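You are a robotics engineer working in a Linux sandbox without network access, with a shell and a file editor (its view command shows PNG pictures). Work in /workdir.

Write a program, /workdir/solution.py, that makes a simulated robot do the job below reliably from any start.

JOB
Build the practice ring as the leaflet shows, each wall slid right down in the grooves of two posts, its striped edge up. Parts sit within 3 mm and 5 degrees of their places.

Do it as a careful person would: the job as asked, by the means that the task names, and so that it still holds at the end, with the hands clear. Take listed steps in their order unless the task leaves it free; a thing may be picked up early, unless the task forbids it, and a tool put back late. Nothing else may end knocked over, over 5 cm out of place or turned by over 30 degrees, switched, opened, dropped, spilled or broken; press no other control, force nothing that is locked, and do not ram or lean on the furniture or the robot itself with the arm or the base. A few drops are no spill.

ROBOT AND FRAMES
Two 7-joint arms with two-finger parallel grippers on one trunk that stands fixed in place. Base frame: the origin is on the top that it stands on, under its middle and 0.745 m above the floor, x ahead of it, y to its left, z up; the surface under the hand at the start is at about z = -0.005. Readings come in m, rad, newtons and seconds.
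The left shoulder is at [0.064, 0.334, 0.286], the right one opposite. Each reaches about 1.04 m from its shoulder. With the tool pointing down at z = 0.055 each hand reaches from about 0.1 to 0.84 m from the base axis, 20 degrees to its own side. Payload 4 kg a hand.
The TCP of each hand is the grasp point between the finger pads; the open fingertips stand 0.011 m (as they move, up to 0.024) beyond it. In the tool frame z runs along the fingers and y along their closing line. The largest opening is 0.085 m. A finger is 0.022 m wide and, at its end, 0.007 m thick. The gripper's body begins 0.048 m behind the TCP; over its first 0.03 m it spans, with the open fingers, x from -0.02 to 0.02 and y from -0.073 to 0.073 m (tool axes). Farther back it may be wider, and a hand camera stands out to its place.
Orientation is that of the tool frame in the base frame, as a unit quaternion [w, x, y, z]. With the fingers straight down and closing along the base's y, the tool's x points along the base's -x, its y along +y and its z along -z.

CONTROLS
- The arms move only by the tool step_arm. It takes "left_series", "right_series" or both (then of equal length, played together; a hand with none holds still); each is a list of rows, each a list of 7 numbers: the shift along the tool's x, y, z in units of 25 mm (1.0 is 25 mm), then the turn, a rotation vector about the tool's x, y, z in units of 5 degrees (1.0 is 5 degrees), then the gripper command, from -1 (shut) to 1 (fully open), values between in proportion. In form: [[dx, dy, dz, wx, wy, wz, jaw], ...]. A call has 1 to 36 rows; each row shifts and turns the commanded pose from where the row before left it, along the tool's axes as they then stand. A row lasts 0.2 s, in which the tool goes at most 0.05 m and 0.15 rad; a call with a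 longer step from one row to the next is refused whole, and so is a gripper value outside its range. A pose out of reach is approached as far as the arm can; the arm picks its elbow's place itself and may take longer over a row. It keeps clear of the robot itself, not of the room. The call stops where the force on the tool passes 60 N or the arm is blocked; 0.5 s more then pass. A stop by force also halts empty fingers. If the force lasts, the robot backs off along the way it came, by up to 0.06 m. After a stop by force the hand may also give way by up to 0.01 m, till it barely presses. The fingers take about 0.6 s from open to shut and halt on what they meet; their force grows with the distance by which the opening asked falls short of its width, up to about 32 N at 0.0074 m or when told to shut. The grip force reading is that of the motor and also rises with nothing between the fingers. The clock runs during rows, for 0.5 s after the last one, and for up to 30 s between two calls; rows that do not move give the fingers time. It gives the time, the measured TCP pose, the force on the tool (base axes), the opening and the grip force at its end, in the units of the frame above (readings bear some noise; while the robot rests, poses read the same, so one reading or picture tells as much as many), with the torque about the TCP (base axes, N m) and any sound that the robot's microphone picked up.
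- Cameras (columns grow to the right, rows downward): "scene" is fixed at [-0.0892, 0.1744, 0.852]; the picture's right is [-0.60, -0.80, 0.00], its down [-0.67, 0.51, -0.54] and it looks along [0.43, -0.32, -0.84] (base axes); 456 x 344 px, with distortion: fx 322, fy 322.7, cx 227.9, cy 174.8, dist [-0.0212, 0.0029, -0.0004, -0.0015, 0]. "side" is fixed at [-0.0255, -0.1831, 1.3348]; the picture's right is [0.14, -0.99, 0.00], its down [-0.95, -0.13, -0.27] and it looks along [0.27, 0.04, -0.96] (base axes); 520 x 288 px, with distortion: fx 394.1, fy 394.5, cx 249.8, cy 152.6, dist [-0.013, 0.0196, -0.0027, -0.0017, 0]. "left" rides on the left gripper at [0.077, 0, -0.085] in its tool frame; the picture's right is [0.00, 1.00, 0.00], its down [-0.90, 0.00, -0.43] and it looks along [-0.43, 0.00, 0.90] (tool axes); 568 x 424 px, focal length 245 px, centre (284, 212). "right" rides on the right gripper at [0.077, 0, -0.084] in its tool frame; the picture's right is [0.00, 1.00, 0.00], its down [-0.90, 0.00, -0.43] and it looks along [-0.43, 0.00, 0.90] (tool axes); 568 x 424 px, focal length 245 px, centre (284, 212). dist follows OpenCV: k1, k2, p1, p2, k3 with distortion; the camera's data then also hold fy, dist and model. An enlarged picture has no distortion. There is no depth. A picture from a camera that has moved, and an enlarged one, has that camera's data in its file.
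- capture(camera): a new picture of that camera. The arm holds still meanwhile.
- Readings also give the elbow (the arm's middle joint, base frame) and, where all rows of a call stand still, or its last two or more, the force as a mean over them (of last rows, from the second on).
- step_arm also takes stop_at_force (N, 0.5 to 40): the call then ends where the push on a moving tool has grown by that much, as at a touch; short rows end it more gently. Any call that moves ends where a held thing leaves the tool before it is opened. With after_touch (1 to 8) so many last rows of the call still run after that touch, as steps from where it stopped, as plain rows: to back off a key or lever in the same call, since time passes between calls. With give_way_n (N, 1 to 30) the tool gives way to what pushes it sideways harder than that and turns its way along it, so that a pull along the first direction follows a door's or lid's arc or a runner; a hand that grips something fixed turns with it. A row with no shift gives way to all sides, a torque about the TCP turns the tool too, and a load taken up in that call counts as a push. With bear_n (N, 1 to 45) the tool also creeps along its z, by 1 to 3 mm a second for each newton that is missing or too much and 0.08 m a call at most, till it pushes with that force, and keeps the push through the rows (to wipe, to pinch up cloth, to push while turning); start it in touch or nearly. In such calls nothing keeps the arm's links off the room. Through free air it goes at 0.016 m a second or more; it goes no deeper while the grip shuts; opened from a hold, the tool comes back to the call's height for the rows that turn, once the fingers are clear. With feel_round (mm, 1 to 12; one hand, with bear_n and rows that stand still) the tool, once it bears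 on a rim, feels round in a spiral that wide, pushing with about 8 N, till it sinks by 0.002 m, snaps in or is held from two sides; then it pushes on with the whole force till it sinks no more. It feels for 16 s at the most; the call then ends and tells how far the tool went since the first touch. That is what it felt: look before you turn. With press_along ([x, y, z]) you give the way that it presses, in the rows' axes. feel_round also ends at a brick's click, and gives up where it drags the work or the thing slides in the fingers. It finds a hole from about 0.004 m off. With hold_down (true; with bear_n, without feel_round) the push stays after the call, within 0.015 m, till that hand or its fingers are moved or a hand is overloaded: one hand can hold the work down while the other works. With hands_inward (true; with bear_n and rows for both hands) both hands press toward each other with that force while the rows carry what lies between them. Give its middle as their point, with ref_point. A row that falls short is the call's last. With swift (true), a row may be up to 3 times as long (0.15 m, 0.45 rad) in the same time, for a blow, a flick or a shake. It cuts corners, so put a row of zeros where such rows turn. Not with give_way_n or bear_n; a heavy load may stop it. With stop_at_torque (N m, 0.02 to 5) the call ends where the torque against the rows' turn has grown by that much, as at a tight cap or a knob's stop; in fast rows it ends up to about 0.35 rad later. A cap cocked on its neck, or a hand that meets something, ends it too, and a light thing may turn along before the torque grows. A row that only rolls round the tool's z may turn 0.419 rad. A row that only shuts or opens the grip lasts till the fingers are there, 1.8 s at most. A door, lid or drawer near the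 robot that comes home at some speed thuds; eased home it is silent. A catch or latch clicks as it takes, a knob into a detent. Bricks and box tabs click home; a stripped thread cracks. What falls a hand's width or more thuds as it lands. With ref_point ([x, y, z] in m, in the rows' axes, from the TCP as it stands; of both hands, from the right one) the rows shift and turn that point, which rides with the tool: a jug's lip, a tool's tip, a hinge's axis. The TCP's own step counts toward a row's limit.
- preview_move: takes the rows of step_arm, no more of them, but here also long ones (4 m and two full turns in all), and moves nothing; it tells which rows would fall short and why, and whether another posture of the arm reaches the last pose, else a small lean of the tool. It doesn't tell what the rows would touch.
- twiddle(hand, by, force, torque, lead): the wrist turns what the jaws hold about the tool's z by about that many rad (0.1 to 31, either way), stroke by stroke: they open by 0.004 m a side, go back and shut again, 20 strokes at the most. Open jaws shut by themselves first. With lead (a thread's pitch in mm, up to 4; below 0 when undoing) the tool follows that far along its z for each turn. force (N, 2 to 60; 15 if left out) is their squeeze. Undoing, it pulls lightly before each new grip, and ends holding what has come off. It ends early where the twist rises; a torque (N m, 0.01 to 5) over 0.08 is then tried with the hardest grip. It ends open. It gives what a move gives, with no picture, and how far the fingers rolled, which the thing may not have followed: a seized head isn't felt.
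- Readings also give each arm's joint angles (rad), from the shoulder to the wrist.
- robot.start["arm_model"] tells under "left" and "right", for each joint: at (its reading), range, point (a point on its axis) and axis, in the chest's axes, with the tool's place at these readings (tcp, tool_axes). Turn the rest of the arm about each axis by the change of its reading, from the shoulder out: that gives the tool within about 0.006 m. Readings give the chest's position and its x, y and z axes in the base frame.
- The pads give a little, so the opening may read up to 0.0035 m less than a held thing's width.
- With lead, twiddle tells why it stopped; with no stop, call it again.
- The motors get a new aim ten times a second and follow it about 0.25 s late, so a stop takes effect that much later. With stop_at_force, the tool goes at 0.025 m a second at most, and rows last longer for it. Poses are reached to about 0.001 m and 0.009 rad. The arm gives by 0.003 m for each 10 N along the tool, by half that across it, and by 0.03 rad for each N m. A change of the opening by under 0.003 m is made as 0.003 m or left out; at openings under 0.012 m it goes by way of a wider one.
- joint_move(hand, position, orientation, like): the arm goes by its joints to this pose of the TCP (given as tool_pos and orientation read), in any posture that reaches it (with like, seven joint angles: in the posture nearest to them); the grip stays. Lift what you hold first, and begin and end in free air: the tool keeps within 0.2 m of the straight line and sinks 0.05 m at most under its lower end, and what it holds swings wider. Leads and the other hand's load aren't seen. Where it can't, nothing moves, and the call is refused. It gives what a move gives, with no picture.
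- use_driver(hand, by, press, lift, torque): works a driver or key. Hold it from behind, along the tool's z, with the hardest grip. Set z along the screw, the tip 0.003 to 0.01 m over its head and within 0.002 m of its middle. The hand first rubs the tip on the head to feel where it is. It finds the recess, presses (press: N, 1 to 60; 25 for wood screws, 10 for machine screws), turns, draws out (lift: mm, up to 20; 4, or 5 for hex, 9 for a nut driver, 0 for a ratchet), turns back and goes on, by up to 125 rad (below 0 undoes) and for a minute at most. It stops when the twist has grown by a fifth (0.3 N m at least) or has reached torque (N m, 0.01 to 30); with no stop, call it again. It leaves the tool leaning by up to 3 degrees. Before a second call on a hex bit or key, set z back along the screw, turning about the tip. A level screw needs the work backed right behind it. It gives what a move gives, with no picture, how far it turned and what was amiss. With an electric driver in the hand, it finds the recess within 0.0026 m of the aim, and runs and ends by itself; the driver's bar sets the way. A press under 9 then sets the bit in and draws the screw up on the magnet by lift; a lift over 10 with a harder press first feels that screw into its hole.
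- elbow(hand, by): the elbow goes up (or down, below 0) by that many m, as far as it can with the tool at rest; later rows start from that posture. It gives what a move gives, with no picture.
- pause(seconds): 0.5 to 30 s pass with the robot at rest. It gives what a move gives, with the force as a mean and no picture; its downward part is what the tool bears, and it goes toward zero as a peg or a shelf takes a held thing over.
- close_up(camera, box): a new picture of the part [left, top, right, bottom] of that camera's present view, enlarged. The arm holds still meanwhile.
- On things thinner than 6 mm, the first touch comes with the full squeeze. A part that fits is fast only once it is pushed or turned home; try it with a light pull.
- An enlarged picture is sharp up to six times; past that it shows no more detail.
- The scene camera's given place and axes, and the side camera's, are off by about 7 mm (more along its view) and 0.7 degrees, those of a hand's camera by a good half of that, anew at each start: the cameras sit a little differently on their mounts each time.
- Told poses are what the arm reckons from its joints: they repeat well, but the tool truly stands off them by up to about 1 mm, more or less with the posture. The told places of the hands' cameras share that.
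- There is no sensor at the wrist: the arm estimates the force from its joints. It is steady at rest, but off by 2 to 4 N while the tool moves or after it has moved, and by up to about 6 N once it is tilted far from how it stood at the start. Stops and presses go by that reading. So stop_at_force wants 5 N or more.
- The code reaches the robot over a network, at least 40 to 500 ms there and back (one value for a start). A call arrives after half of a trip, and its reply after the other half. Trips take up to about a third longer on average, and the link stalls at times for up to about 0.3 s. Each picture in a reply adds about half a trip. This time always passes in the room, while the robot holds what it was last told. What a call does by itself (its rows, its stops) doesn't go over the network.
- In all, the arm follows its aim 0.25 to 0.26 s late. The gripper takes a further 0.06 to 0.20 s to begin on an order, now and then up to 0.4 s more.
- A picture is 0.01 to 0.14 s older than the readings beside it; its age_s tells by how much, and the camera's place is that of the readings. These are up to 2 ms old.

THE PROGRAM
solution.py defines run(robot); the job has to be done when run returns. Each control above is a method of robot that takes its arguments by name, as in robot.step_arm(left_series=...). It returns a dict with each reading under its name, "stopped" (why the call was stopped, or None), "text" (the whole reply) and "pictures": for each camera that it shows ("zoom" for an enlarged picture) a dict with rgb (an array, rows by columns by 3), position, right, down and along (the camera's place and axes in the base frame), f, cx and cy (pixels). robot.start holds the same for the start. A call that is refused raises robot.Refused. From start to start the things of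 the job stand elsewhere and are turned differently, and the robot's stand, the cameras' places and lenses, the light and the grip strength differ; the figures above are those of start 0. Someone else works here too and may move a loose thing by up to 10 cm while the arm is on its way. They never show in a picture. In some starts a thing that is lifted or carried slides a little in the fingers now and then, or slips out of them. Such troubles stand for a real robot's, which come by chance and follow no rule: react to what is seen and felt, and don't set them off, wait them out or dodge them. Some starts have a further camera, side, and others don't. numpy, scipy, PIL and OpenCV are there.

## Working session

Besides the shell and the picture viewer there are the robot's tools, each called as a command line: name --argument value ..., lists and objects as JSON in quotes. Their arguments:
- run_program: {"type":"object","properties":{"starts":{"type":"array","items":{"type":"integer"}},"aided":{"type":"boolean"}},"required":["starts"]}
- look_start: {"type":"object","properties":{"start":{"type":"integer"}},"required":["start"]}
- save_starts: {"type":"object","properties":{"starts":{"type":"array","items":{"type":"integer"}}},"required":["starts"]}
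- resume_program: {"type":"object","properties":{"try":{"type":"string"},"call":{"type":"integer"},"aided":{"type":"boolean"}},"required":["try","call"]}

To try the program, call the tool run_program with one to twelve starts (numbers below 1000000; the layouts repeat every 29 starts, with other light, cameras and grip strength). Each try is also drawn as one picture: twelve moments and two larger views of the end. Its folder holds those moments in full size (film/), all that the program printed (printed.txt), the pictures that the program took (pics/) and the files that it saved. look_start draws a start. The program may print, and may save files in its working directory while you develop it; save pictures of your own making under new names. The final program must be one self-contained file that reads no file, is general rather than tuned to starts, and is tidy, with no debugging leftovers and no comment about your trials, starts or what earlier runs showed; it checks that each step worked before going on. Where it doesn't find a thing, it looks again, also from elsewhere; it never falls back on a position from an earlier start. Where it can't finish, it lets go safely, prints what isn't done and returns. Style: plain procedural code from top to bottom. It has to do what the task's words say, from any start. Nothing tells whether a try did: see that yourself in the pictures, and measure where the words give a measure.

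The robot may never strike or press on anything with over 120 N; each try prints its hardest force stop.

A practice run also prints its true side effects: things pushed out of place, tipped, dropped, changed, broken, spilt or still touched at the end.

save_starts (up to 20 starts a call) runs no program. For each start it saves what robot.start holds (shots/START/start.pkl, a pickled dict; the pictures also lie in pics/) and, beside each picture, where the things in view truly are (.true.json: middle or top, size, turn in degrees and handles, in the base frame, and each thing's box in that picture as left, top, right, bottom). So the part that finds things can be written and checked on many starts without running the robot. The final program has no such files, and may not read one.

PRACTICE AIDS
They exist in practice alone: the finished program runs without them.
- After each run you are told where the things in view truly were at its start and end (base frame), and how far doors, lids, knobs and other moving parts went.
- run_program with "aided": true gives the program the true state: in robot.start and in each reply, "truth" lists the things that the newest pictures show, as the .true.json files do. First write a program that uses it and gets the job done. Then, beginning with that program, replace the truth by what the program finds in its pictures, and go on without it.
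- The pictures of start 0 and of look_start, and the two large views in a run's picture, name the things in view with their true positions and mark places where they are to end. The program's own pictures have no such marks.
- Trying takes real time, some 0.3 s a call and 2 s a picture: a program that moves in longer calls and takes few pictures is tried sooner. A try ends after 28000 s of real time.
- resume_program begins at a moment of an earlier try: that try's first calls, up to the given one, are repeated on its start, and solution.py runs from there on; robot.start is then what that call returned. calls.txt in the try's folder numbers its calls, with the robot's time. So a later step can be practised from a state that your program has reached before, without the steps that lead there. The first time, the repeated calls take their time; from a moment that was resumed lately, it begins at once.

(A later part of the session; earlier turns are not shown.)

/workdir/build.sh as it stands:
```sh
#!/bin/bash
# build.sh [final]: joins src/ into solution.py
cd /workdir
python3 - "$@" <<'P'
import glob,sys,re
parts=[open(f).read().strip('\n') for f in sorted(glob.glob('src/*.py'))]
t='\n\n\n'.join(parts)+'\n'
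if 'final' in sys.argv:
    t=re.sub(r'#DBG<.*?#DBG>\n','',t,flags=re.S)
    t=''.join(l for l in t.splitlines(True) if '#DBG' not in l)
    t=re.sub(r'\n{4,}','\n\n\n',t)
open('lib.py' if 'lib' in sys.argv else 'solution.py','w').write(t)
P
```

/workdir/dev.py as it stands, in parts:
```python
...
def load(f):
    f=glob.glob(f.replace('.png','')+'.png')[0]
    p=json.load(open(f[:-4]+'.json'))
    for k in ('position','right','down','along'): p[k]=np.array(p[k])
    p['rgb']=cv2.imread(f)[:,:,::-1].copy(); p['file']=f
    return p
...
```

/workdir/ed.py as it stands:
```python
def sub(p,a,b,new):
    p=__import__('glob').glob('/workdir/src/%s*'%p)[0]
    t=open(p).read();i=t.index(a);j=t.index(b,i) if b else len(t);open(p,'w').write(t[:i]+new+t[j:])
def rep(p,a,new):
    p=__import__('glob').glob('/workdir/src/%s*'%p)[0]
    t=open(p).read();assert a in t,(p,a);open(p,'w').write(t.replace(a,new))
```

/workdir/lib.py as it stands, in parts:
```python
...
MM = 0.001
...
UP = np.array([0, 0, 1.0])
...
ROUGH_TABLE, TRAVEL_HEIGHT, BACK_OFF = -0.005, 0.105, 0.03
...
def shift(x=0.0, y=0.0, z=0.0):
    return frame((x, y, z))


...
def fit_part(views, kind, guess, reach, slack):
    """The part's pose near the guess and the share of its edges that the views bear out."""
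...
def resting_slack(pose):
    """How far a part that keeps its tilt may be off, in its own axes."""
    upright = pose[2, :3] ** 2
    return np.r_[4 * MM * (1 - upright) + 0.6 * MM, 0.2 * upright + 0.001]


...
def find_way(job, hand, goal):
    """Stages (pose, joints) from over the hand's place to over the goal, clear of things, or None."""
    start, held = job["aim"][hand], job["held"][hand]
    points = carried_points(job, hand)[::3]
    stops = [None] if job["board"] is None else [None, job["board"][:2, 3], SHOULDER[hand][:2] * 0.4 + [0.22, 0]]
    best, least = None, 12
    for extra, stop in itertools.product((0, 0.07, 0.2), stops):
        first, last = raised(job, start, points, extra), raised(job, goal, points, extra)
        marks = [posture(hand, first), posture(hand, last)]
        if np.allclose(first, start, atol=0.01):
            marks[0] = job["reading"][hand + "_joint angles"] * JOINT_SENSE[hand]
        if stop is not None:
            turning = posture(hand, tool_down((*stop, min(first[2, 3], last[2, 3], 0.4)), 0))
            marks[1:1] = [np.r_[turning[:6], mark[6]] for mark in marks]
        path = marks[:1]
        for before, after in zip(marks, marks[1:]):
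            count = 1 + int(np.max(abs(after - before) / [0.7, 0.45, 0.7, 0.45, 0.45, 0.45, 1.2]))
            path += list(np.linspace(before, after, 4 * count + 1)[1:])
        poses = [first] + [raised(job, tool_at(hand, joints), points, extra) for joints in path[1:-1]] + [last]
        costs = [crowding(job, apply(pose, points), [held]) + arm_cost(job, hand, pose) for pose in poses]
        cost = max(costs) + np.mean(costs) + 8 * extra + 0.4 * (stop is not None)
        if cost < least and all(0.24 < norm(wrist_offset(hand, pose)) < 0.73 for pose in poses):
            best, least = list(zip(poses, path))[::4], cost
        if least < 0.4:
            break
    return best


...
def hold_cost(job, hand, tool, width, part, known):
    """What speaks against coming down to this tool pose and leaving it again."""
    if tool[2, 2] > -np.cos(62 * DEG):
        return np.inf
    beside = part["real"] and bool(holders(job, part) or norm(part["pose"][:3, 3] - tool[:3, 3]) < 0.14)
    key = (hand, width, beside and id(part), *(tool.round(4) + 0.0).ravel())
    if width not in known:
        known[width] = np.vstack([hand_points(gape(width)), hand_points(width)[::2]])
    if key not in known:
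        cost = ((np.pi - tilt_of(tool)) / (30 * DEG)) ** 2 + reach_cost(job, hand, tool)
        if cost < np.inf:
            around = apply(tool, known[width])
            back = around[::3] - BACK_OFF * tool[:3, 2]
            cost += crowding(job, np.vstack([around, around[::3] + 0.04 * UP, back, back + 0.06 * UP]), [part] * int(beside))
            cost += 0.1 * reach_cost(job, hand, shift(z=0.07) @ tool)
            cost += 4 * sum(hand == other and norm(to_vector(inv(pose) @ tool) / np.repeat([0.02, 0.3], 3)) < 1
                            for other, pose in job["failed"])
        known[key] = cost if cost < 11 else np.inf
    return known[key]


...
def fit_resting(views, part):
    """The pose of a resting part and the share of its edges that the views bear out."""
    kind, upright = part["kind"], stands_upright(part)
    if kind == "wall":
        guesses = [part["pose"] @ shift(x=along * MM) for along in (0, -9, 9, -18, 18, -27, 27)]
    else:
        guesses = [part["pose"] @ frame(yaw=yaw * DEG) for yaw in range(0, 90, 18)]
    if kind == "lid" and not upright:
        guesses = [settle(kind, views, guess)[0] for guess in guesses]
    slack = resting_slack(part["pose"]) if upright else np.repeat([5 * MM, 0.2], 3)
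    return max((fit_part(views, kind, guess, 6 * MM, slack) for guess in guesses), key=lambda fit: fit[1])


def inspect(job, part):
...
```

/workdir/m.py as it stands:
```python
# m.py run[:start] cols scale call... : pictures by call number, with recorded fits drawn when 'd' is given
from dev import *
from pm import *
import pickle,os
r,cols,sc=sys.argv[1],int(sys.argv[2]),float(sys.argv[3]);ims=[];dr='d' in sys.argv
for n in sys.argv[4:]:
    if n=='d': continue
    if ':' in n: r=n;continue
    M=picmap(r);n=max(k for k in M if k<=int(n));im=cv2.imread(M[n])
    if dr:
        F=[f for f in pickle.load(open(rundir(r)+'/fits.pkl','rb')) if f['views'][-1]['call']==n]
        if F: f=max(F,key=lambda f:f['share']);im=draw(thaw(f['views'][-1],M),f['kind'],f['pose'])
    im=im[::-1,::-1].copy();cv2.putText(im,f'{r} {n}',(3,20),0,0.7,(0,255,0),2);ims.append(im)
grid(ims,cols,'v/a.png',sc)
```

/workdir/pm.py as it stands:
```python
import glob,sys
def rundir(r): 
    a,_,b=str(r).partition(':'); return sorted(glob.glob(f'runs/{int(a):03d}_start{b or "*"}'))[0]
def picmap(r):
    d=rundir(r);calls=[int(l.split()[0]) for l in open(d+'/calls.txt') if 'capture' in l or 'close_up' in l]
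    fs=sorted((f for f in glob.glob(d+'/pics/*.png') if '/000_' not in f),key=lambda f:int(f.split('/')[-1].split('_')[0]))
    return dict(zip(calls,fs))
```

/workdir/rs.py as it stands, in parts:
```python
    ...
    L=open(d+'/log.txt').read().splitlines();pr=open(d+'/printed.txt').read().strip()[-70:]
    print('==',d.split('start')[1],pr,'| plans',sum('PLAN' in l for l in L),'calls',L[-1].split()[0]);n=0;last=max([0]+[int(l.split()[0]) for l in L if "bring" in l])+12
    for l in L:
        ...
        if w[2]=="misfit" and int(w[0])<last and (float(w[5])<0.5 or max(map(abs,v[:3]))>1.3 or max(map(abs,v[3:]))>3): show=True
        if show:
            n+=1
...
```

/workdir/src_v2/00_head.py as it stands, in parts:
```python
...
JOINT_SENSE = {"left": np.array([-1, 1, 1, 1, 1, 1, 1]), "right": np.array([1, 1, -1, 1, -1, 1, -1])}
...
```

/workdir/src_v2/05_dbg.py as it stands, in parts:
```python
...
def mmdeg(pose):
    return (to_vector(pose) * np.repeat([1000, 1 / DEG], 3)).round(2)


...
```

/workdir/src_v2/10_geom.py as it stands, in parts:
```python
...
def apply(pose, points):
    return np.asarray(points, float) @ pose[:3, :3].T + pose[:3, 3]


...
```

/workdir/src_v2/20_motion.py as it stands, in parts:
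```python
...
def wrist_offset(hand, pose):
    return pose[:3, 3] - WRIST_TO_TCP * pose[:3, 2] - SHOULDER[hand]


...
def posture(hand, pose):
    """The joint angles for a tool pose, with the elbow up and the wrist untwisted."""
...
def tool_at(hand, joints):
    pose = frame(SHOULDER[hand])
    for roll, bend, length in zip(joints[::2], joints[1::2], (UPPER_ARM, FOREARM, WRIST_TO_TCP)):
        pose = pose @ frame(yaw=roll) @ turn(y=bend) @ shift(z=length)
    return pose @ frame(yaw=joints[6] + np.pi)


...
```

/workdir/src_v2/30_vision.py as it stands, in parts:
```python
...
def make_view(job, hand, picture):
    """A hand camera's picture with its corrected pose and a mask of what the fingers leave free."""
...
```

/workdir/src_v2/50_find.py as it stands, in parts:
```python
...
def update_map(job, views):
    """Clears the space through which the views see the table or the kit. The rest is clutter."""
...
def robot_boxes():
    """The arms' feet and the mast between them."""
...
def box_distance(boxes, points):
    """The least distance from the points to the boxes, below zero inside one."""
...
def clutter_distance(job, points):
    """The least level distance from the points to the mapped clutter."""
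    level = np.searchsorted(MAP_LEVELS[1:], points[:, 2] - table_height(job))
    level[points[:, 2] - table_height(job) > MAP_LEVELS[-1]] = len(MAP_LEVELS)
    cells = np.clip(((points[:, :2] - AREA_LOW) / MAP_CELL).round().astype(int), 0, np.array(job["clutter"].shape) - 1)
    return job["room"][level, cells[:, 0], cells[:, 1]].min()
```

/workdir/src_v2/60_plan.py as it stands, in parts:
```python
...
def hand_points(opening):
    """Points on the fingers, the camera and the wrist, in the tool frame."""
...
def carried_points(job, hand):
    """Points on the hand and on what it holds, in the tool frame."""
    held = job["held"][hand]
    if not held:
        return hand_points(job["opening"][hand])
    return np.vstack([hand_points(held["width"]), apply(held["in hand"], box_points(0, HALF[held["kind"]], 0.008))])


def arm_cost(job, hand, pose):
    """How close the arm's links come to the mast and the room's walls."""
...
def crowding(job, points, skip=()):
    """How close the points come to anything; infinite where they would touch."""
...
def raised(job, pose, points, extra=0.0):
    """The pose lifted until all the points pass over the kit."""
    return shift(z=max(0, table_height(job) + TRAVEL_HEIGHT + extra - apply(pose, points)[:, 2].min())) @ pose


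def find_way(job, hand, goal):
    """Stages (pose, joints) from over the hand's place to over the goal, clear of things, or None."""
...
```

View /workdir/v/a.png

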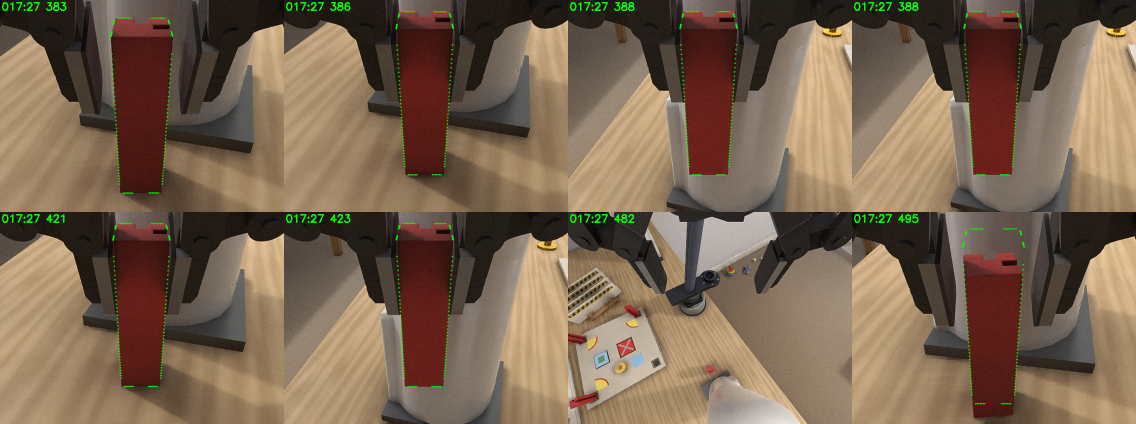

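```bash
cd /workdir && cat > t21.py <<'E'
from dev import *
from pm import *
import pickle,time
r='017:27'
job=pickle.load(open(rundir(r)+'/job.pkl','rb'));update_map(job,[])
F=[f for f in pickle.load(open(rundir(r)+'/fits.pkl','rb')) if f['views'][-1]['call']==388][0]
tool=F['views'][0]['tool'];part=dict(kind='post',pose=F['pose'],real=True,measured=False,seated=False,width=.02);part['in hand']=inv(tool)@F['pose']
job['parts']=[p for p in job['parts'] if p['kind'] in('lid','tyre')]+[part]
job['aim']['right']=tool;job['held']['right']=part;job['reading']['right_joint angles']=posture('right',tool)*JOINT_SENSE['right']
pts=carried_points(job,'right')[::3]
for e in (0,.07,.2):
    p=raised(job,tool,pts,e);print(mmdeg(p),[round(box_distance([b],apply(p,pts)),3) for b in robot_boxes()],clutter_distance(job,apply(p,pts)),arm_cost(job,'right',p),crowding(job,apply(p,pts),[part]))
goal=tool_at('right',np.array([1.227,0.416,0,2.207,-0.845,0.534,-1.163]));print(find_way(job,'right',goal) is not None)
a,b=posture('right',tool),posture('right',raised(job,goal,pts))
for j in np.linspace(a,b,9):
    p=raised(job,tool_at('right',j),pts);print(p[:3,3],box_distance(robot_boxes(),apply(p,pts)),clutter_distance(job,apply(p,pts)),arm_cost(job,'right',p))
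E
python3 t21.py
```

```text
[  62.43  242.75  162.68 -130.09   98.84   27.46] [np.float64(0.149), np.float64(0.124), np.float64(0.121), np.float64(0.093), np.float64(0.018), np.float64(0.005), 1.0, 1.0, 1.0] 0.024999999 0.0 inf
[  62.43  242.75  232.11 -130.09   98.84   27.46] [np.float64(0.205), np.float64(0.178), np.float64(0.134), np.float64(0.162), np.float64(0.018), np.float64(0.004), 1.0, 1.0, 1.0] 0.024999999 0.0 inf
[  62.43  242.75  362.11 -130.09   98.84   27.46] [1.0, 1.0, np.float64(0.161), 1.0, np.float64(0.06), np.float64(0.001), 1.0, 1.0, 1.0] 0.34698462 0.0 inf
False
[0.0624 0.2428 0.1627] 0.005271037807918363 0.024999999 0.0
[0.0942 0.2105 0.163 ] 0.036268641033937316 0.046953496 0.0
[0.1255 0.1774 0.1602] 0.0454159279727617 0.06192249 0.0
[0.1564 0.1435 0.1571] 0.08115774584399658 0.09886048 0.0
[0.1864 0.1093 0.1569] 0.11995690189337811 0.11695348 0.0
[0.2154 0.0751 0.1585] 0.10295844105269987 0.099922486 0.0
[0.2433 0.0412 0.1608] 0.11836199628521293 0.120984495 0.0
[0.2697 0.008  0.163 ] 0.12904026283109654 0.13 0.0
[ 0.2944 -0.0242  0.1621] 0.12435337904699359 0.14681397 0.0
```

```bash
cd /workdir && cat > e4.py <<'E'
from ed import *
rep('60','''        if np.allclose(first, start, atol=0.01):
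''','''        is_there = int(np.allclose(first, start, atol=0.01))
        if is_there:
''')
rep('60','''+ arm_cost(job, hand, pose) for pose in poses]''','''+ arm_cost(job, hand, pose) for pose in poses[is_there:]]''')
rep('60','''< 0.73 for pose in poses):''','''< 0.73 for pose in poses[is_there:]):''')
rep('60','''            back = around[::3] - BACK_OFF * tool[:3, 2]
            cost += crowding(job, np.vstack([around, around[::3] + 0.04 * UP, back, back + 0.06 * UP]), [part] * int(beside))
''','''            leaving = [around[::3] + up * UP - back * tool[:3, 2]
                       for up, back in ((0.04, 0), (0.1, 0), (0, BACK_OFF), (0.06, BACK_OFF))]
            cost += crowding(job, np.vstack([around] + leaving), [part] * int(beside))
''')
rep('70','''    slack = resting_slack(part["pose"]) if upright else np.repeat([5 * MM, 0.2], 3)
''','''    slack = resting_slack(part["pose"]) if upright else np.repeat([5 * MM, 0.2], 3)
    if len(views) > 1:
        guesses, slack[:3] = [shift(z=up * MM) @ guess for up in (0, -9, 9) for guess in guesses], 5 * MM
''')
rep('70','''    return max((fit_part(views, kind, guess, 6 * MM, slack) for guess in guesses), key=lambda fit: fit[1])
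''','''    return max((fit_part(views, kind, guess, 6 * MM, slack) for guess in guesses), key=lambda fit: fit[1])
''')
E
python3 e4.py; ./build.sh lib;(cat lib.py; echo 'SEED, DROPS = 0, {"lid": (2, 0.8), "tyre": (2, 0.8), "post": (3, 0.5), "wall": (2, 0.4)}'; cat h2.py) > solution.py
```

```text
(no output)
```

run_program --starts '[29,31,32,34,35,50]'

```text
start 29: the program ran to its end; ended at 1827 s after 1052 calls; force stops 0; side effects: none; picture: runs/018_start29/film.png
truly, at the start (base frame, m): practice ring board middle [0.383, -0.1, 0.012], turned -73.0 degrees; corner post middle [0.14, 0.1, 0.029], turned -128.0 degrees; ring wall middle [0.463, -0.264, 0.032], turned 1.0 degrees; corner post middle [0.041, 0.093, 0.029], turned 53.0 degrees; ring wall middle [0.464, -0.3, 0.032], turned 1.0 degrees; corner post middle [0.218, 0.038, 0.029], turned -148.0 degrees; ring wall middle [0.465, -0.336, 0.032], turned 1.0 degrees; corner post middle [0.219, 0.125, 0.029], turned -2.0 degrees; ring wall middle [0.466, -0.372, 0.032], turned 1.0 degrees; pit lid middle [0.41, 0.17, 0.0], turned -20.0 degrees; small yellow tyre middle [0.348, 0.109, -0.001], turned 100.0 degrees; leaflet middle [0.617, -0.018, 0.124], turned -75.0 degrees; wall holder middle [0.464, -0.318, 0.005], turned -89.0 degrees
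truly, at the end (base frame, m): practice ring board middle [0.383, -0.1, 0.012], turned -73.0 degrees; corner post middle [0.258, -0.033, 0.033], turned -73.0 degrees; ring wall middle [0.412, -0.195, 0.038], turned 17.0 degrees; corner post middle [0.45, 0.025, 0.033], turned -163.0 degrees; ring wall middle [0.479, -0.07, 0.038], turned 107.0 degrees; corner post middle [0.508, -0.166, 0.033], turned 107.0 degrees; ring wall middle [0.354, -0.004, 0.038], turned 17.0 degrees; corner post middle [0.316, -0.224, 0.033], turned 17.0 degrees; ring wall middle [0.287, -0.128, 0.038], turned -73.0 degrees; pit lid middle [0.436, -0.084, 0.004], turned -164.0 degrees; small yellow tyre middle [0.366, -0.042, 0.017], turned 67.0 degrees
The ring is built.

start 31: the program ran to its end; ended at 2430 s after 1156 calls; force stops 0; side effects: none; picture: runs/018_start31/film.png
truly, at the start (base frame, m): practice ring board middle [0.285, 0.021, 0.015], turned -99.0 degrees; corner post middle [0.072, 0.236, 0.032], turned -177.0 degrees; ring wall middle [0.309, -0.189, 0.035], turned 22.0 degrees; corner post middle [0.017, 0.215, 0.032], turned -177.0 degrees; ring wall middle [0.322, -0.223, 0.035], turned 22.0 degrees; corner post middle [0.023, 0.123, 0.032], turned 66.0 degrees; ring wall middle [0.336, -0.256, 0.035], turned 22.0 degrees; corner post middle [0.268, 0.205, 0.032], turned -49.0 degrees; ring wall middle [0.35, -0.289, 0.035], turned 22.0 degrees; pit lid middle [0.337, 0.21, 0.003], turned -98.0 degrees; small yellow tyre middle [0.143, 0.285, 0.002], turned -146.0 degrees; leaflet middle [0.544, 0.015, 0.128], turned -89.0 degrees; wall holder middle [0.329, -0.239, 0.008], turned -68.0 degrees; steel thumb nut middle [0.32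, 0.362, 0.002], turned 91.0 degrees
truly, at the end (base frame, m): practice ring board middle [0.285, 0.021, 0.015], turned -99.0 degrees; corner post middle [0.368, -0.093, 0.036], turned 81.0 degrees; ring wall middle [0.385, 0.006, 0.041], turned 81.0 degrees; corner post middle [0.203, 0.136, 0.036], turned -99.0 degrees; ring wall middle [0.187, 0.038, 0.041], turned 81.0 degrees; corner post middle [0.171, -0.061, 0.036], turned -9.0 degrees; ring wall middle [0.302, 0.12, 0.041], turned 171.0 degrees; corner post middle [0.4, 0.104, 0.036], turned 171.0 degrees; ring wall middle [0.27, -0.077, 0.041], turned 171.0 degrees; pit lid middle [0.34, 0.012, 0.007], turned 171.0 degrees; small yellow tyre middle [0.295, 0.081, 0.02], turned 71.0 degrees
The ring is built.

start 32: the program ran to its end; ended at 1155 s after 673 calls; force stops 0; side effects: none; picture: runs/018_start32/film.png
truly, at the start (base frame, m): practice ring board middle [0.288, -0.098, 0.012], turned -74.0 degrees; corner post middle [0.247, 0.078, 0.029], turned 103.0 degrees; ring wall middle [0.354, -0.291, 0.032], turned 24.0 degrees; corner post middle [0.135, 0.094, 0.029], turned -99.0 degrees; ring wall middle [0.369, -0.323, 0.032], turned 24.0 degrees; corner post middle [0.164, 0.043, 0.029], turned 173.0 degrees; ring wall middle [0.384, -0.356, 0.032], turned 24.0 degrees; corner post middle [0.059, 0.184, 0.029], turned 44.0 degrees; ring wall middle [0.399, -0.389, 0.032], turned 24.0 degrees; pit lid middle [0.307, 0.108, 0.0], turned -71.0 degrees; small yellow tyre middle [0.235, 0.197, -0.001], turned 4.0 degrees; leaflet middle [0.565, 0.022, 0.124], turned -77.0 degrees; wall holder middle [0.377, -0.34, 0.005], turned -66.0 degrees
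truly, at the end (base frame, m): practice ring board middle [0.288, -0.098, 0.012], turned -74.0 degrees; corner post middle [0.218, -0.221, 0.033], turned 16.0 degrees; ring wall middle [0.354, -0.291, 0.032], turned 24.0 degrees; corner post middle [0.058, 0.017, 0.002], turned 40.0 degrees; ring wall middle [0.369, -0.323, 0.032], turned 24.0 degrees; corner post middle [0.411, -0.168, 0.033], turned 105.0 degrees; ring wall middle [0.384, -0.356, 0.032], turned 24.0 degrees; corner post middle [0.357, 0.026, 0.033], turned -164.0 degrees; ring wall middle [0.399, -0.389, 0.032], turned 24.0 degrees; pit lid middle [0.341, -0.083, 0.004], turned -165.0 degrees; small yellow tyre middle [0.272, -0.04, 0.017], turned 56.0 degrees
Not in place: post 1, wall 1, wall 2, wall 3, wall 4

start 34: the program ran to its end; ended at 1592 s after 866 calls; force stops 0; side effects: none; picture: runs/018_start34/film.png
truly, at the start (base frame, m): practice ring board middle [0.44, -0.444, 0.018], turned -135.0 degrees; corner post middle [0.233, -0.395, 0.035], turned -31.0 degrees; ring wall middle [0.566, -0.613, 0.038], turned 19.0 degrees; corner post middle [0.223, -0.332, 0.035], turned 130.0 degrees; ring wall middle [0.578, -0.647, 0.038], turned 19.0 degrees; corner post middle [0.338, -0.27, 0.035], turned -27.0 degrees; ring wall middle [0.589, -0.681, 0.038], turned 19.0 degrees; corner post middle [0.282, -0.256, 0.035], turned -31.0 degrees; ring wall middle [0.601, -0.715, 0.038], turned 19.0 degrees; pit lid middle [0.439, -0.19, 0.006], turned -50.0 degrees; small yellow tyre middle [0.458, -0.075, 0.005], turned 15.0 degrees; steel thumb nut middle [0.352, -0.07, 0.005], turned 128.0 degrees; steel thumb nut middle [0.318, -0.027, 0.005], turned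 128.0 degrees; white gear middle [0.283, -0.087, 0.006], turned -52.0 degrees; leaflet middle [0.381, 0.206, 0.131], turned -52.0 degrees; wall holder middle [0.584, -0.664, 0.011], turned -71.0 degrees
truly, at the end (base frame, m): practice ring board middle [0.44, -0.444, 0.018], turned -135.0 degrees; corner post middle [0.233, -0.395, 0.035], turned -31.0 degrees; ring wall middle [0.566, -0.613, 0.038], turned 19.0 degrees; corner post middle [0.223, -0.332, 0.035], turned 130.0 degrees; ring wall middle [0.578, -0.647, 0.038], turned 19.0 degrees; corner post middle [0.338, -0.27, 0.035], turned -27.0 degrees; ring wall middle [0.589, -0.681, 0.038], turned 19.0 degrees; corner post middle [0.282, -0.256, 0.035], turned -31.0 degrees; ring wall middle [0.601, -0.715, 0.038], turned 19.0 degrees; pit lid middle [0.24, -0.138, 0.015], turned -122.0 degrees; small yellow tyre middle [0.458, -0.075, 0.005], turned 15.0 degrees
Not in place: the lid, the tyre, post 1, post 2, post 3, post 4, wall 1, wall 2, wall 3, wall 4

start 35: the program ran to its end; ended at 2154 s after 1326 calls; force stops 0; side effects: none; picture: runs/018_start35/film.png
truly, at the start (base frame, m): practice ring board middle [0.406, -0.451, 0.016], turned 123.0 degrees; corner post middle [0.277, -0.345, 0.033], turned -54.0 degrees; ring wall middle [0.552, -0.597, 0.036], turned 0.0 degrees; corner post middle [0.349, -0.231, 0.033], turned -150.0 degrees; ring wall middle [0.552, -0.633, 0.036], turned 0.0 degrees; corner post middle [0.449, -0.24, 0.033], turned 62.0 degrees; ring wall middle [0.552, -0.669, 0.036], turned 0.0 degrees; corner post middle [0.268, -0.153, 0.033], turned -107.0 degrees; ring wall middle [0.552, -0.705, 0.036], turned 0.0 degrees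; pit lid middle [0.404, -0.194, 0.004], turned -107.0 degrees; small yellow tyre middle [0.334, -0.297, 0.003], turned -96.0 degrees; wall holder middle [0.552, -0.651, 0.009], turned -90.0 degrees; steel thumb nut middle [0.347, -0.057, 0.003], turned 120.0 degrees; steel thumb nut middle [0.319, -0.009, 0.003], turned 120.0 degrees; white gear middle [0.276, -0.063, 0.004], turned -60.0 degrees; leaflet middle [0.414, 0.214, 0.128], turned -60.0 degrees
truly, at the end (base frame, m): practice ring board middle [0.406, -0.451, 0.016], turned 123.0 degrees; corner post middle [0.436, -0.313, 0.037], turned -147.0 degrees; ring wall middle [0.322, -0.506, 0.042], turned -57.0 degrees; corner post middle [0.544, -0.481, 0.037], turned 123.0 degrees; ring wall middle [0.352, -0.368, 0.042], turned 33.0 degrees; corner post middle [0.376, -0.59, 0.037], turned 33.0 degrees; ring wall middle [0.461, -0.535, 0.042], turned 33.0 degrees; corner post middle [0.268, -0.422, 0.037], turned -57.0 degrees; ring wall middle [0.49, -0.397, 0.042], turned 123.0 degrees; pit lid middle [0.36, -0.482, 0.008], turned -147.0 degrees; small yellow tyre middle [0.439, -0.502, 0.021], turned -52.0 degrees
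The ring is built.

start 50: the program ran to its end; ended at 2329 s after 1256 calls; force stops 0; side effects: none; picture: runs/018_start50/film.png
truly, at the start (base frame, m): practice ring board middle [0.304, 0.085, 0.016], turned -81.0 degrees; corner post middle [0.102, 0.053, 0.033], turned -47.0 degrees; ring wall middle [0.311, -0.118, 0.036], turned 9.0 degrees; corner post middle [-0.016, 0.237, 0.033], turned -179.0 degrees; ring wall middle [0.317, -0.153, 0.036], turned 9.0 degrees; corner post middle [0.101, 0.175, 0.033], turned 32.0 degrees; ring wall middle [0.323, -0.189, 0.036], turned 9.0 degrees; corner post middle [0.112, 0.238, 0.033], turned 64.0 degrees; ring wall middle [0.328, -0.224, 0.036], turned 9.0 degrees; pit lid middle [0.231, 0.3, 0.004], turned -84.0 degrees; small yellow tyre middle [0.305, 0.369, 0.003], turned -83.0 degrees; leaflet middle [0.544, 0.16, 0.129], turned -75.0 degrees; wall holder middle [0.32, -0.171, 0.009], turned -81.0 degrees
truly, at the end (base frame, m): practice ring board middle [0.304, 0.085, 0.016], turned -81.0 degrees; corner post middle [0.419, 0.001, 0.037], turned 99.0 degrees; ring wall middle [0.289, 0.183, 0.042], turned -171.0 degrees; corner post middle [0.19, 0.168, 0.037], turned -81.0 degrees; ring wall middle [0.32, -0.014, 0.042], turned 9.0 degrees; corner post middle [0.388, 0.198, 0.037], turned -171.0 degrees; ring wall middle [0.403, 0.1, 0.042], turned -81.0 degrees; corner post middle [0.221, -0.03, 0.037], turned 9.0 degrees; ring wall middle [0.206, 0.069, 0.042], turned 99.0 degrees; pit lid middle [0.358, 0.093, 0.008], turned 9.0 degrees; small yellow tyre middle [0.294, 0.144, 0.021], turned -117.0 degrees
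The ring is built.
```

```bash
cd /workdir; python3 rs.py 18 40 | grep -v " held 0" | cut -c1-125; awk '$1>=470' runs/018_start32/log.txt | tail -22| cut -c1-5,13-120; echo; awk '$1>=130' runs/018_start34/log.txt | head -40| cut -c1-5,13-120
```

```text
== 29 The ring is built. | plans 19 calls 1047
   200 LOST lid [0.405 0.16 0.106]
   260 LOST lid [0.356 0.048 0.112]
   327 held 1.000 [0 -0.18 -4.89 0.65 0.06 -0.13]
   351 LOST tyre [0.359 0.015 0.105]
   406 LOST tyre [0.359 0.005 0.105]
   588 LOST post [0.343 0.077 0.135]
   639 PLAN post None pass left 6.025 [386.9 133.6 2.17 -81.54 -62.12 -81.9] [15 -0 -24 127 -0 -127]
   668 PLAN pass post 4 right 2.466 [280 0 149.3 47.01 -31.33 78.34]
   805 LOST wall [0.477 -0.239 0.326]
== 31 The ring is built. | plans 22 calls 1148
   88 no way right [0.132 0.138 0.116] [1.201 0.501 0 2.038 0.84 0.458 -1.631]
   178 LOST lid [0.35 0.124 0.11]
   259 LOST tyre [0.283 0.021 0.107]
   328 LOST tyre [0.293 0.063 0.108]
   500 LOST post [0.106 0.2 0.137]
   553 PLAN post None left 11.589 [33.45 182 5.3 27.2 -87.1 27.8] [17 0 -11 -0 -120 -0]
   610 LOST post [0.342 -0.08 0.138]
   701 PLAN post None left 13.515 [397.6 -11.24 23.62 -80.08 -61.41 -79] [17 0 35 -0 -120 -0]
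   723 short left None [-11.97 1.39 5.72 0.01 0.37 0.01]
   758 PLAN post None pass right 8.802 [397.9 -10.78 22.7 -79.99 -61.71 -79.58] [8 -0 0 69 -69 -69]
   784 PLAN pass None left 10.971 [280 0 149.6 31.28 -75.57 -37.34]
   809 PLAN pass post 3 right 8.463 [280 0 142.8 68.92 0 -0.08]
   846 short right None [20.15 2.35 -40.06 0.23 0.13 0.28]
   866 LOST wall [0.319 -0.17 0.13]
   954 PLAN wall None pass right 6.146 [286.8 -153.9 49.88 -84.55 -71.61 86.45] [50 -11 0 -90 -0 0]
   965 PLAN pass wall 4 left 1.834 [360 -120 172.9 -44.45 -18.96 -7.83]
   991 refused left [0.317 -0.077 0.363] [-0.777 0.039 0 1.903 -0.584 0.7 2.173] it found no way there; nothing moved
   993 refused left [0.305 -0.029 0.39] [-0.752 0.04 0 1.825 -0.388 0.943 1.266] it found no way there; nothing moved
   995 refused left [0.305 0.039 0.373] [-0.727 0.041 0 1.748 -0.192 1.186 0.36] it found no way there; nothing moved
   997 refused left [0.312 0.118 0.354] [-0.702 0.042 0 1.67 0.004 1.429 -0.546] it found no way there; nothing moved
   1073 sight wall 0.548 [-1.65 1.06 -1.02 -0 -0.01 0.84]
== 32 Not in place: post 1, wall 1, wall 2, wall 3, wall 4 | plans 10 calls 667
   177 LOST lid [0.288 -0.097 0.105]
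   272 LOST tyre [0.272 0.008 0.105]
   333 LOST tyre [0.271 -0.03 0.104]
   490 LOST post [0.149 0.038 0.135]
   569 DROP drag post left inf [0.034 0.029 0] [57.41 17.16 1.9 57.58 76.28 -57.52]
   592 DROP drag post left inf [0.034 0.029 0] [57.47 17.04 2.2 57.19 76.91 -58.17]
   617 DROP drag post left inf [0.034 0.029 0] [57.64 16.99 2.3 56.97 76.74 -58.23]
   642 DROP drag post left inf [0.034 0.029 0] [57.59 16.93 1.96 57.55 76.33 -57.46]
   667 NO PLAN
== 34 e tyre, post 1, post 2, post 3, post 4, wall 1, wall 2, wall 3, wall 4 | plans 2 calls 788
   385 LOST lid [0.244 -0.134 0.114]
   586 no way right [0.122 -0.525 0.314] [-1.2 -0.039 0 1.914 -0.04 1.526 -0.146]
   586 no way right [0.115 -0.511 0.351] [-1.166 0.157 0 1.73 -0.071 1.861 -0.118]
   586 no way right [0.153 -0.578 0.393] [-1.173 0.072 0 1.544 -0.033 1.786 -0.129]
   600 no way right [0.505 0.014 0.285] [0.61 0.629 0 1.048 0.087 1.458 -1.494]
   600 no way right [0.464 0.003 0.285] [0.649 0.493 0 1.282 0.072 1.315 -0.939]
   600 no way right [0.422 0.014 0.285] [0.744 0.415 0 1.407 0.028 1.237 -0.311]
   600 no way right [0.536 0.045 0.285] [0.626 0.802 0 0.722 0.08 1.653 -1.987]
   600 no way right [0.446 0.096 0.297] [0.973 0.64 0 1.023 -0.263 1.463 -1.618]
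   600 no way right [0.392 0.045 0.285] [0.864 0.417 0 1.403 -0.031 1.239 0.35]
   600 no way right [0.287 0.086 0.24] [1.343 0.379 0 1.717 -0.51 1.004 1.612]
   600 no way right [0.444 0.086 0.297] [0.94 0.513 0 1.242 -0.223 1.238 -2.144]
   600 no way right [0.311 -0.002 0.24] [1.088 0.102 0 2.099 -0.409 0.605 0.864]
   600 no way right [0.446 0.096 0.297] [0.973 0.64 0 1.023 -0.263 1.463 -1.618]
   600 no way right [0.359 0.026 0.272] [1.072 0.111 0 2.068 -0.651 0.516 -2.092]
   600 no way right [0.345 0.018 0.235] [1.189 0.156 0 2.33 1.55 -0.452 -1.041]
   600 no way right [0.464 -0.05 0.235] [0.46 0.412 0 1.614 0.276 1.015 1.896]
   600 no way right [0.552 -0.067 0.24] [0.263 0.712 0 1.133 0.425 1.429 -1.92]
   600 no way right [0.464 -0.09 0.24] [0.264 0.36 0 1.747 0.514 0.979 -1.586]
   600 no way right [0.464 -0.034 0.272] [0.285 0.359 0 1.729 0.716 0.994 1.471]
   600 no way right [0.464 -0.051 0.235] [0.149 0.438 0 1.883 1.003 0.978 -2.082]
   600 no way right [0.464 -0.162 0.165] [-0.125 0.57 0 1.962 0.973 1.013 -2.408]
   600 no way right [0.505 0.014 0.285] [0.61 0.629 0 1.048 0.087 1.458 -1.494]
   600 no way right [0.446 0.096 0.297] [0.973 0.64 0 1.023 -0.263 1.463 -1.618]
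   600 no way right [0.464 0.003 0.285] [0.649 0.493 0 1.282 0.072 1.315 -0.939]
   600 no way right [0.422 0.014 0.285] [0.744 0.415 0 1.407 0.028 1.237 -0.311]
   600 no way right [0.454 0.104 0.297] [0.958 0.797 0 0.726 -0.24 1.726 -1.161]
   600 no way right [0.536 0.045 0.285] [0.626 0.802 0 0.722 0.08 1.653 -1.987]
   600 no way right [0.666 -0.124 0.297] [0.43 0.718 0 0.877 -0.216 1.396 -2.166]
   600 no way right [0.674 -0.151 0.297] [0.189 0.698 0 0.916 0.202 1.359 2.258]
   600 no way right [0.658 -0.179 0.367] [0.072 0.549 0 1.014 0.368 1.338 -1.018]
   600 no way right [0.531 -0.222 0.24] [0.119 0.239 0 1.924 0.302 0.595 -0.622]
   600 no way right [0.639 -0.16 0.367] [0.222 0.401 0 1.253 0.143 1.073 -0.344]
   600 no way right [0.507 -0.134 0.24] [0.555 0.265 0 1.888 -0.379 0.646 0.82]
   600 no way right [0.548 -0.134 0.235] [0.449 0.416 0 1.608 -0.145 0.886 -2.614]
   600 no way right [0.507 -0.134 0.24] [0.555 0.265 0 1.888 -0.379 0.646 0.82]
   600 no way right [0.546 -0.134 0.235] [0.632 0.299 0 2.118 -1.472 0.433 1.94]
   600 no way right [0.566 -0.066 0.235] [0.609 0.592 0 1.307 -0.261 1.142 -1.912]
   600 no way right [0.531 -0.222 0.24] [0.119 0.239 0 1.924 0.302 0.595 -0.622]
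   600 no way right [0.579 -0.073 0.272] [0.757 0.534 0 1.441 -0.674 1.078 -1.56]
== 35 The ring is built. | plans 29 calls 1320
   219 LOST lid [0.389 -0.421 0.109]
   284 LOST lid [0.383 -0.439 0.11]
   373 LOST tyre [0.417 -0.437 0.108]
   445 LOST tyre [0.431 -0.476 0.108]
   544 LOST post [0.363 -0.246 0.138]
   599 PLAN post None pass right 14.643 [306.6 -250.3 5.39 79.93 -48.59 -46.37] [-0 15 -24 69 69 -69]
   611 PLAN pass None left 10.318 [280 -120 254 0.2 68.88 166.3]
   632 PLAN pass None right 10.976 [280 -120 254 0 68.88 166.3]
   705 PLAN post None pass right 13.678 [419.6 -365.8 23.65 51.51 92.27 92.83] [0 15 6 69 -69 69]
   718 PLAN pass None left 10.398 [280 -120 143.5 111 0 0.44]
   738 PLAN pass post 1 right 3.889 [280 -120 260.9 72 0 0]
   794 LOST post [0.275 -0.16 0.138]
   852 PLAN post None pass right 15.173 [213.3 -198.2 5.66 49.47 -79.94 50.55] [17 -0 -35 90 -0 -156]
   864 PLAN pass None left 10.482 [280 -120 259.3 -4.33 -88.66 -70.77]
   885 PLAN pass None right 11.043 [280 -120 259.3 -4.29 -88.68 -70.73]
   933 PLAN post None pass right 16.012 [212.9 -199.4 5.01 49.37 -79.78 50.47] [8 -4 0 62 -80 -80]
   947 PLAN pass None left 10.523 [280 -120 155.1 26.02 -76.93 -31.19]
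   968 PLAN pass post 3 right 10.492 [360 -120 148.8 44.73 -56.77 -14.53]
   969 refused left [0.363 -0.107 0.202] [-0.703 0.39 0 2.151 1.394 -0.468 0.252] it found no way there; nothing moved
   1127 LOST wall [0.55 -0.652 0.129]
   1207 PLAN wall None pass right 14.350 [558.5 -654.8 23.5 13.97 119.9 120.1] [-75 11 -0 -0 127 -127]
   1219 PLAN pass None left 9.467 [280 -120 151.9 0.53 68.84 166.3]
   1244 PLAN pass wall 4 right 4.043 [280 0 176.7 -12.58 -15.69 -89.5]
== 50 The ring is built. | plans 23 calls 1252
   179 LOST lid [0.319 0.189 0.111]
   244 LOST lid [0.32 0.189 0.109]
   346 LOST tyre [0.305 0.36 0.107]
   392 LOST tyre [0.3 0.242 0.307]
   452 sight tyre 0.516 [0.13 -0.16 0.12 -0 -0 0]
   540 LOST post [0.263 0.105 0.138]
   586 PLAN post None right 9.715 [221.4 93.79 23.85 11.55 -89.66 10.58] [17 -0 17 -156 0 90]
   662 LOST post [0.201 0.175 0.139]
   700 PLAN post None right 6.756 [179.8 113.3 23.65 100.8 -41.19 100.7] [16 0 21 -0 -132 -0]
   807 LOST post [0.259 -0.037 0.146]
   897 PLAN post None left 11.183 [295.6 -23.17 24.2 -77.55 53.55 -53.1] [-0 -17 35 -91 91 52]
   1037 LOST wall [0.333 0.017 0.134]
   1117 PLAN wall None pass left 7.083 [294.8 37.25 51.08 -81.96 -64.88 91.22] [-29 -11 0 13 121 121]
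   1134 PLAN pass wall 4 right 2.798 [280 0 164.8 -35.93 63.58 -146.8]
   1145 sight wall 0.527 [-0.23 1.45 0.76 -0.32 -0 0.04]
 553 held 0.850 [-0.04 0.26 -0.21 -0.25 -0.1 0.08]
 555 held 0.880 [-0.01 0.18 -0.14 -0.21 -0.07 0.08]
 561 held 0.730 [0.08 -0.18 0.08 -0.02 0.07 0]
 562 board 0.977 [0.23 -0.65 -0.18 -0.05 0.05 0.08]
 563 bring [-100 100 40] off [0.27 -0.93 0.66 0.24 -0.03 0.12] [-0.4 -2.2 1.6 -0.03 0.06 0.2]
 564 bring [-100 100 33.5] off [0.18 -0.42 0.16 0.17 0.06 0.13] [0 -2.2 0.1 0.05 0.02 0.22]
 565 bring [-100 100 21] off [-0.02 -0.52 1.86 0.24 -0.03 0.12] [0.3 -3 5.5 0.13 0.1 0.05]
 568 board 0.986 [0.06 0.05 -0.13 -0.05 -0.01 0.02]
 569 misfit post 4 0.766 [0.08 -0.58 -0.02 -0 -0 0.25]
 569 DROP drag post left inf [0.034 0.029 0] [57.41 17.16 1.9 57.58 76.28 -57.52]
 586 inspect post right 2 0.863 [57.54 17.07 2.48 58.48 76.73 -57.02]
 592 inspect post right 3 0.898 [57.47 17.04 2.2 57.19 76.91 -58.17]
 592 DROP drag post left inf [0.034 0.029 0] [57.47 17.04 2.2 57.19 76.91 -58.17]
 611 inspect post right 2 0.855 [57.59 16.99 2.49 57.91 76.26 -57.16]
 617 inspect post right 3 0.904 [57.64 16.99 2.3 56.97 76.74 -58.23]
 617 DROP drag post left inf [0.034 0.029 0] [57.64 16.99 2.3 56.97 76.74 -58.23]
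 636 inspect post right 2 0.859 [57.59 16.85 1.79 58.57 76.6 -56.7]
 642 inspect post right 3 0.815 [57.59 16.93 1.96 57.55 76.33 -57.46]
 642 DROP drag post left inf [0.034 0.029 0] [57.59 16.93 1.96 57.55 76.33 -57.46]
 661 inspect post right 2 0.867 [57.44 16.93 1.67 58.68 76.72 -56.72]
 667 inspect post right 3 0.911 [57.5 17.04 1.92 57.19 76.75 -58]
 667 NO PLAN

 148 inspect tyre right 2 0.154 [543.1 -444.2 11.78 -161.7 67.56 15.33]
 155 inspect tyre right 3 0.174 [543.3 -444 10.65 -115 135.5 5.38]
 199 fallen tyre [0.48]
 199 noted tyre [439.2 -545.9 20.63 67.94 -166.4 1.27]
 210 inspect tyre right 2 0.189 [439.7 -547.9 8.9 66.48 -162.9 4.08]
 218 inspect tyre right 3 0.179 [440.6 -547.8 10.08 -12.96 175.1 -3.13]
 243 noted tyre [458.2 -73.8 5.14 0 0 0]
 248 inspect tyre right 1 0.838 [458.1 -74.39 5.48 0 -0 0]
 254 inspect post right 1 1.000 [232.9 -394.7 35.63 0 -0 59.16]
 259 inspect post right 1 0.883 [222.7 -332.1 35.22 -0.01 -0 39.57]
 264 inspect post right 1 0.688 [337.6 -269.6 34.81 0.05 0.02 62.87]
 270 inspect post right 2 0.902 [337.6 -269.6 35.33 0.03 0.03 -27.02]
 276 inspect post right 1 0.953 [281.8 -255.5 35.52 -0 -0 59.17]
 283 inspect wall right 1 1.000 [565.6 -612.9 38.61 0 -0 19.09]
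 290 inspect wall right 2 0.980 [565.7 -612.9 38.39 -0.01 0 19.07]
 296 inspect wall right 1 0.978 [577.6 -647.4 38.55 -0 -0 19.1]
 301 inspect wall right 2 0.780 [577.6 -647.3 38.94 -0.02 -0.01 19.11]
 306 inspect wall right 1 0.968 [589.3 -681.2 38.86 -0 -0 19.09]
 311 inspect wall right 2 0.780 [589.3 -681.2 38.91 -0.02 -0.01 19.1]
 316 inspect wall right 1 0.957 [601.1 -715.4 38.67 -0 -0 19.1]
 321 inspect wall right 2 0.868 [601.2 -715.4 38.73 -0.02 -0 19.09]
 321 PLAN lid the lid right 0.284 [439.3 -189.8 6.36 -0 0 39.7] [0 0 18 127 -127 -0]
 329 sight lid 1.000 [-0.27 0.02 0.03 0 0 0.03]
 331 short right the force on the tool changed by as much as was asked [0.09 1.59 9.18 -0.56 -0.12 -0.14]
 337 inspect lid right 1 0.000 [439.1 -189.9 6.4 0 0 39.73]
 360 noted lid [485.1 -151.9 6.14 0 0 0]
 366 inspect lid right 1 1.000 [485.9 -152.5 6.32 0 0 29.82]
 366 PLAN lid the lid right 0.625 [485.9 -152.5 6.32 0 0 29.82] [0 4 19 121 121 -13]
 370 sight lid 1.000 [0.06 0.29 -0.23 0 0 0.05]
 373 sight lid 1.000 [-0.02 -0.39 0.17 0 0 -0.03]
 374 gripped 0.044 0.044 [1 -1.7 -1 0.11 0.18 0.31]
 375 sight lid 1.000 [-0.05 -1.1 -0.21 0 -0.03 -0.06]
 376 held 1.000 [-0.01 -0.02 -0.03 -0.03 0.01 -0.01]
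 378 held 1.000 [0.01 -0.03 0 -0.01 -0 -0.01]
 385 LOST lid [0.244 -0.134 0.114]
 406 fallen lid [0.68]
 406 noted lid [235.9 -136.1 12.1 2.2 4.01 -116.4]
 412 inspect lid right 1 0.300 [241.1 -137.8 12.25 3.65 1.33 -34.13]
 438 fallen lid [0.5]
 438 noted lid [204.8 -140.5 17.12 93.7 -97.51 -48.89]
```

```bash
cd /workdir && sed -i 's/^        if show:$/        if show and w[2:4]==["no","way"] and w[0]==prev: show=False\n        prev=w[0]\n        if show:/; s/;n=0;last/;n=0;prev=0;last/' rs.py; awk '($1>=701 && $1<=735)||($1>=838&&$1<=848)' runs/018_start31/log.txt | cut -c1-5,13-130; python3 m.py 018:34 4 0.45 406 411 585 599 d; cat > t22.py <<'E'
from dev import *
from pm import *
import pickle,time
job=pickle.load(open(rundir('018:34')+'/job.pkl','rb'));update_map(job,[])
M=picmap('018:34')
for n in (586,600):
    p=load(M[max(k for k in M if k<=n)]);v=make_view(job,'right',p);tool=v['tool'];pts=hand_points(.085)[::3]
    print(mmdeg(tool),posture('right',tool),norm(wrist_offset('right',tool)),crowding(job,apply(tool,pts)),arm_cost(job,'right',tool))
E
python3 t22.py; grep -c . runs/018_start34/log.txt; grep -v "no way" runs/018_start34/log.txt | awk '$1>=560' | cut -c1-5,13-100 | head; sed -n 596,606p runs/018_start34/calls.txt | tr '\n' ' '
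```

```text
 701 inspect wall left 2 0.796 [336 -256.1 36.61 -0.02 -0.01 22.14]
 701 PLAN post None left 13.515 [397.6 -11.24 23.62 -80.08 -61.41 -79] [17 0 35 -0 -120 -0]
 707 sight post 1.000 [0.15 0.34 0.39 -0.01 0.01 -0.01]
 710 sight post 0.992 [0.07 -0.29 -0.19 -0.02 0.01 -0.02]
 711 gripped 0.020 0.020 [-0.8 1 0.5 0.18 0.12 0.36]
 712 sight post 1.000 [0.68 -0.15 -0.56 -0.17 0.06 -0.18]
 713 held 0.860 [-0.1 0.05 -0.17 -0.07 -0.03 -0.12]
 715 held 0.890 [0.04 0.03 0.08 -0.03 0.07 -0.09]
 721 held 0.930 [-0.24 0.12 -0.5 -0.12 -0.1 -0.03]
 722 board 1.000 [0.07 -0.39 -0.63 -0.02 -0 0.09]
 723 short left None [-11.97 1.39 5.72 0.01 0.37 0.01]
 723 bring [65 -10 36] off [-0.9 -1.41 13.11 0.01 -0.37 -0.01] [1.4 0.8 0.4 0.43 0.37 0.13]
 729 short left the force on the tool changed by as much as was asked [6.41 0.87 12.22 -0.17 -0.22 -0.02]
 840 held 0.860 [-0.03 0.05 -0.1 -0 0 0.03]
 841 board 1.000 [0.19 -0.24 0.25 0.08 -0.11 -0.01]
 842 bring [100 100 40] off [-0.01 -0.3 0.53 0.13 0.01 0.06] [2.7 0.5 0.2 -0.1 0.37 0.04]
 843 bring [100 100 33.5] off [0.34 0.2 0.76 0.02 0.11 0.01] [1.7 0 0.1 -0.1 0.38 -0.08]
 844 bring [100 100 21] off [0.17 -0.49 2.03 -0.23 0.09 0.01] [1.5 -0.8 5.4 -0.06 0.55 0.07]
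 846 short right None [20.15 2.35 -40.06 0.23 0.13 0.28]
 847 board 1.000 [-0.08 -0.32 -0.11 0.06 0.08 0.06]
 848 misfit post 3 0.758 [-0.3 -0.38 0.49 0.05 -0.01 -0.01]
 848 PLAN wall wall 2 right 0.214 [336 -256.1 36.61 -0.02 -0.01 22.14] [12 -0 25 180 -0 0]
[-174.03 -353.69  314.45   -0.21  165.11   -0.02] [-3.066   0.0348  0.      1.839   0.0193  1.5271  0.0696] 0.45363709487939763 0.0 0.0
[ -74.98 -182.15  313.97   83.51  144.17  -11.11] [ 2.2473 -0.0483  0.      1.9238  0.0411  1.5263  0.1485] 0.4294701010982846 0.001251651840800743 0.0
142
 568 noted lid [237.7 -135.7 6.14 0 0 0]
 574 inspect lid right 1 0.275 [241.7 -138 6.43 0 0 57.04]
596 1032.6 s joint_move 597 1035.1 s joint_move 598 1037.7 s joint_move 599 1038.8 s step_arm 600 1039.0 s capture 601 1056.9 s step_arm 602 1059.3 s joint_move 603 1061.5 s joint_move 604 1063.7 s joint_move 605 1066.0 s joint_move 606 1067.5 s step_arm 
```

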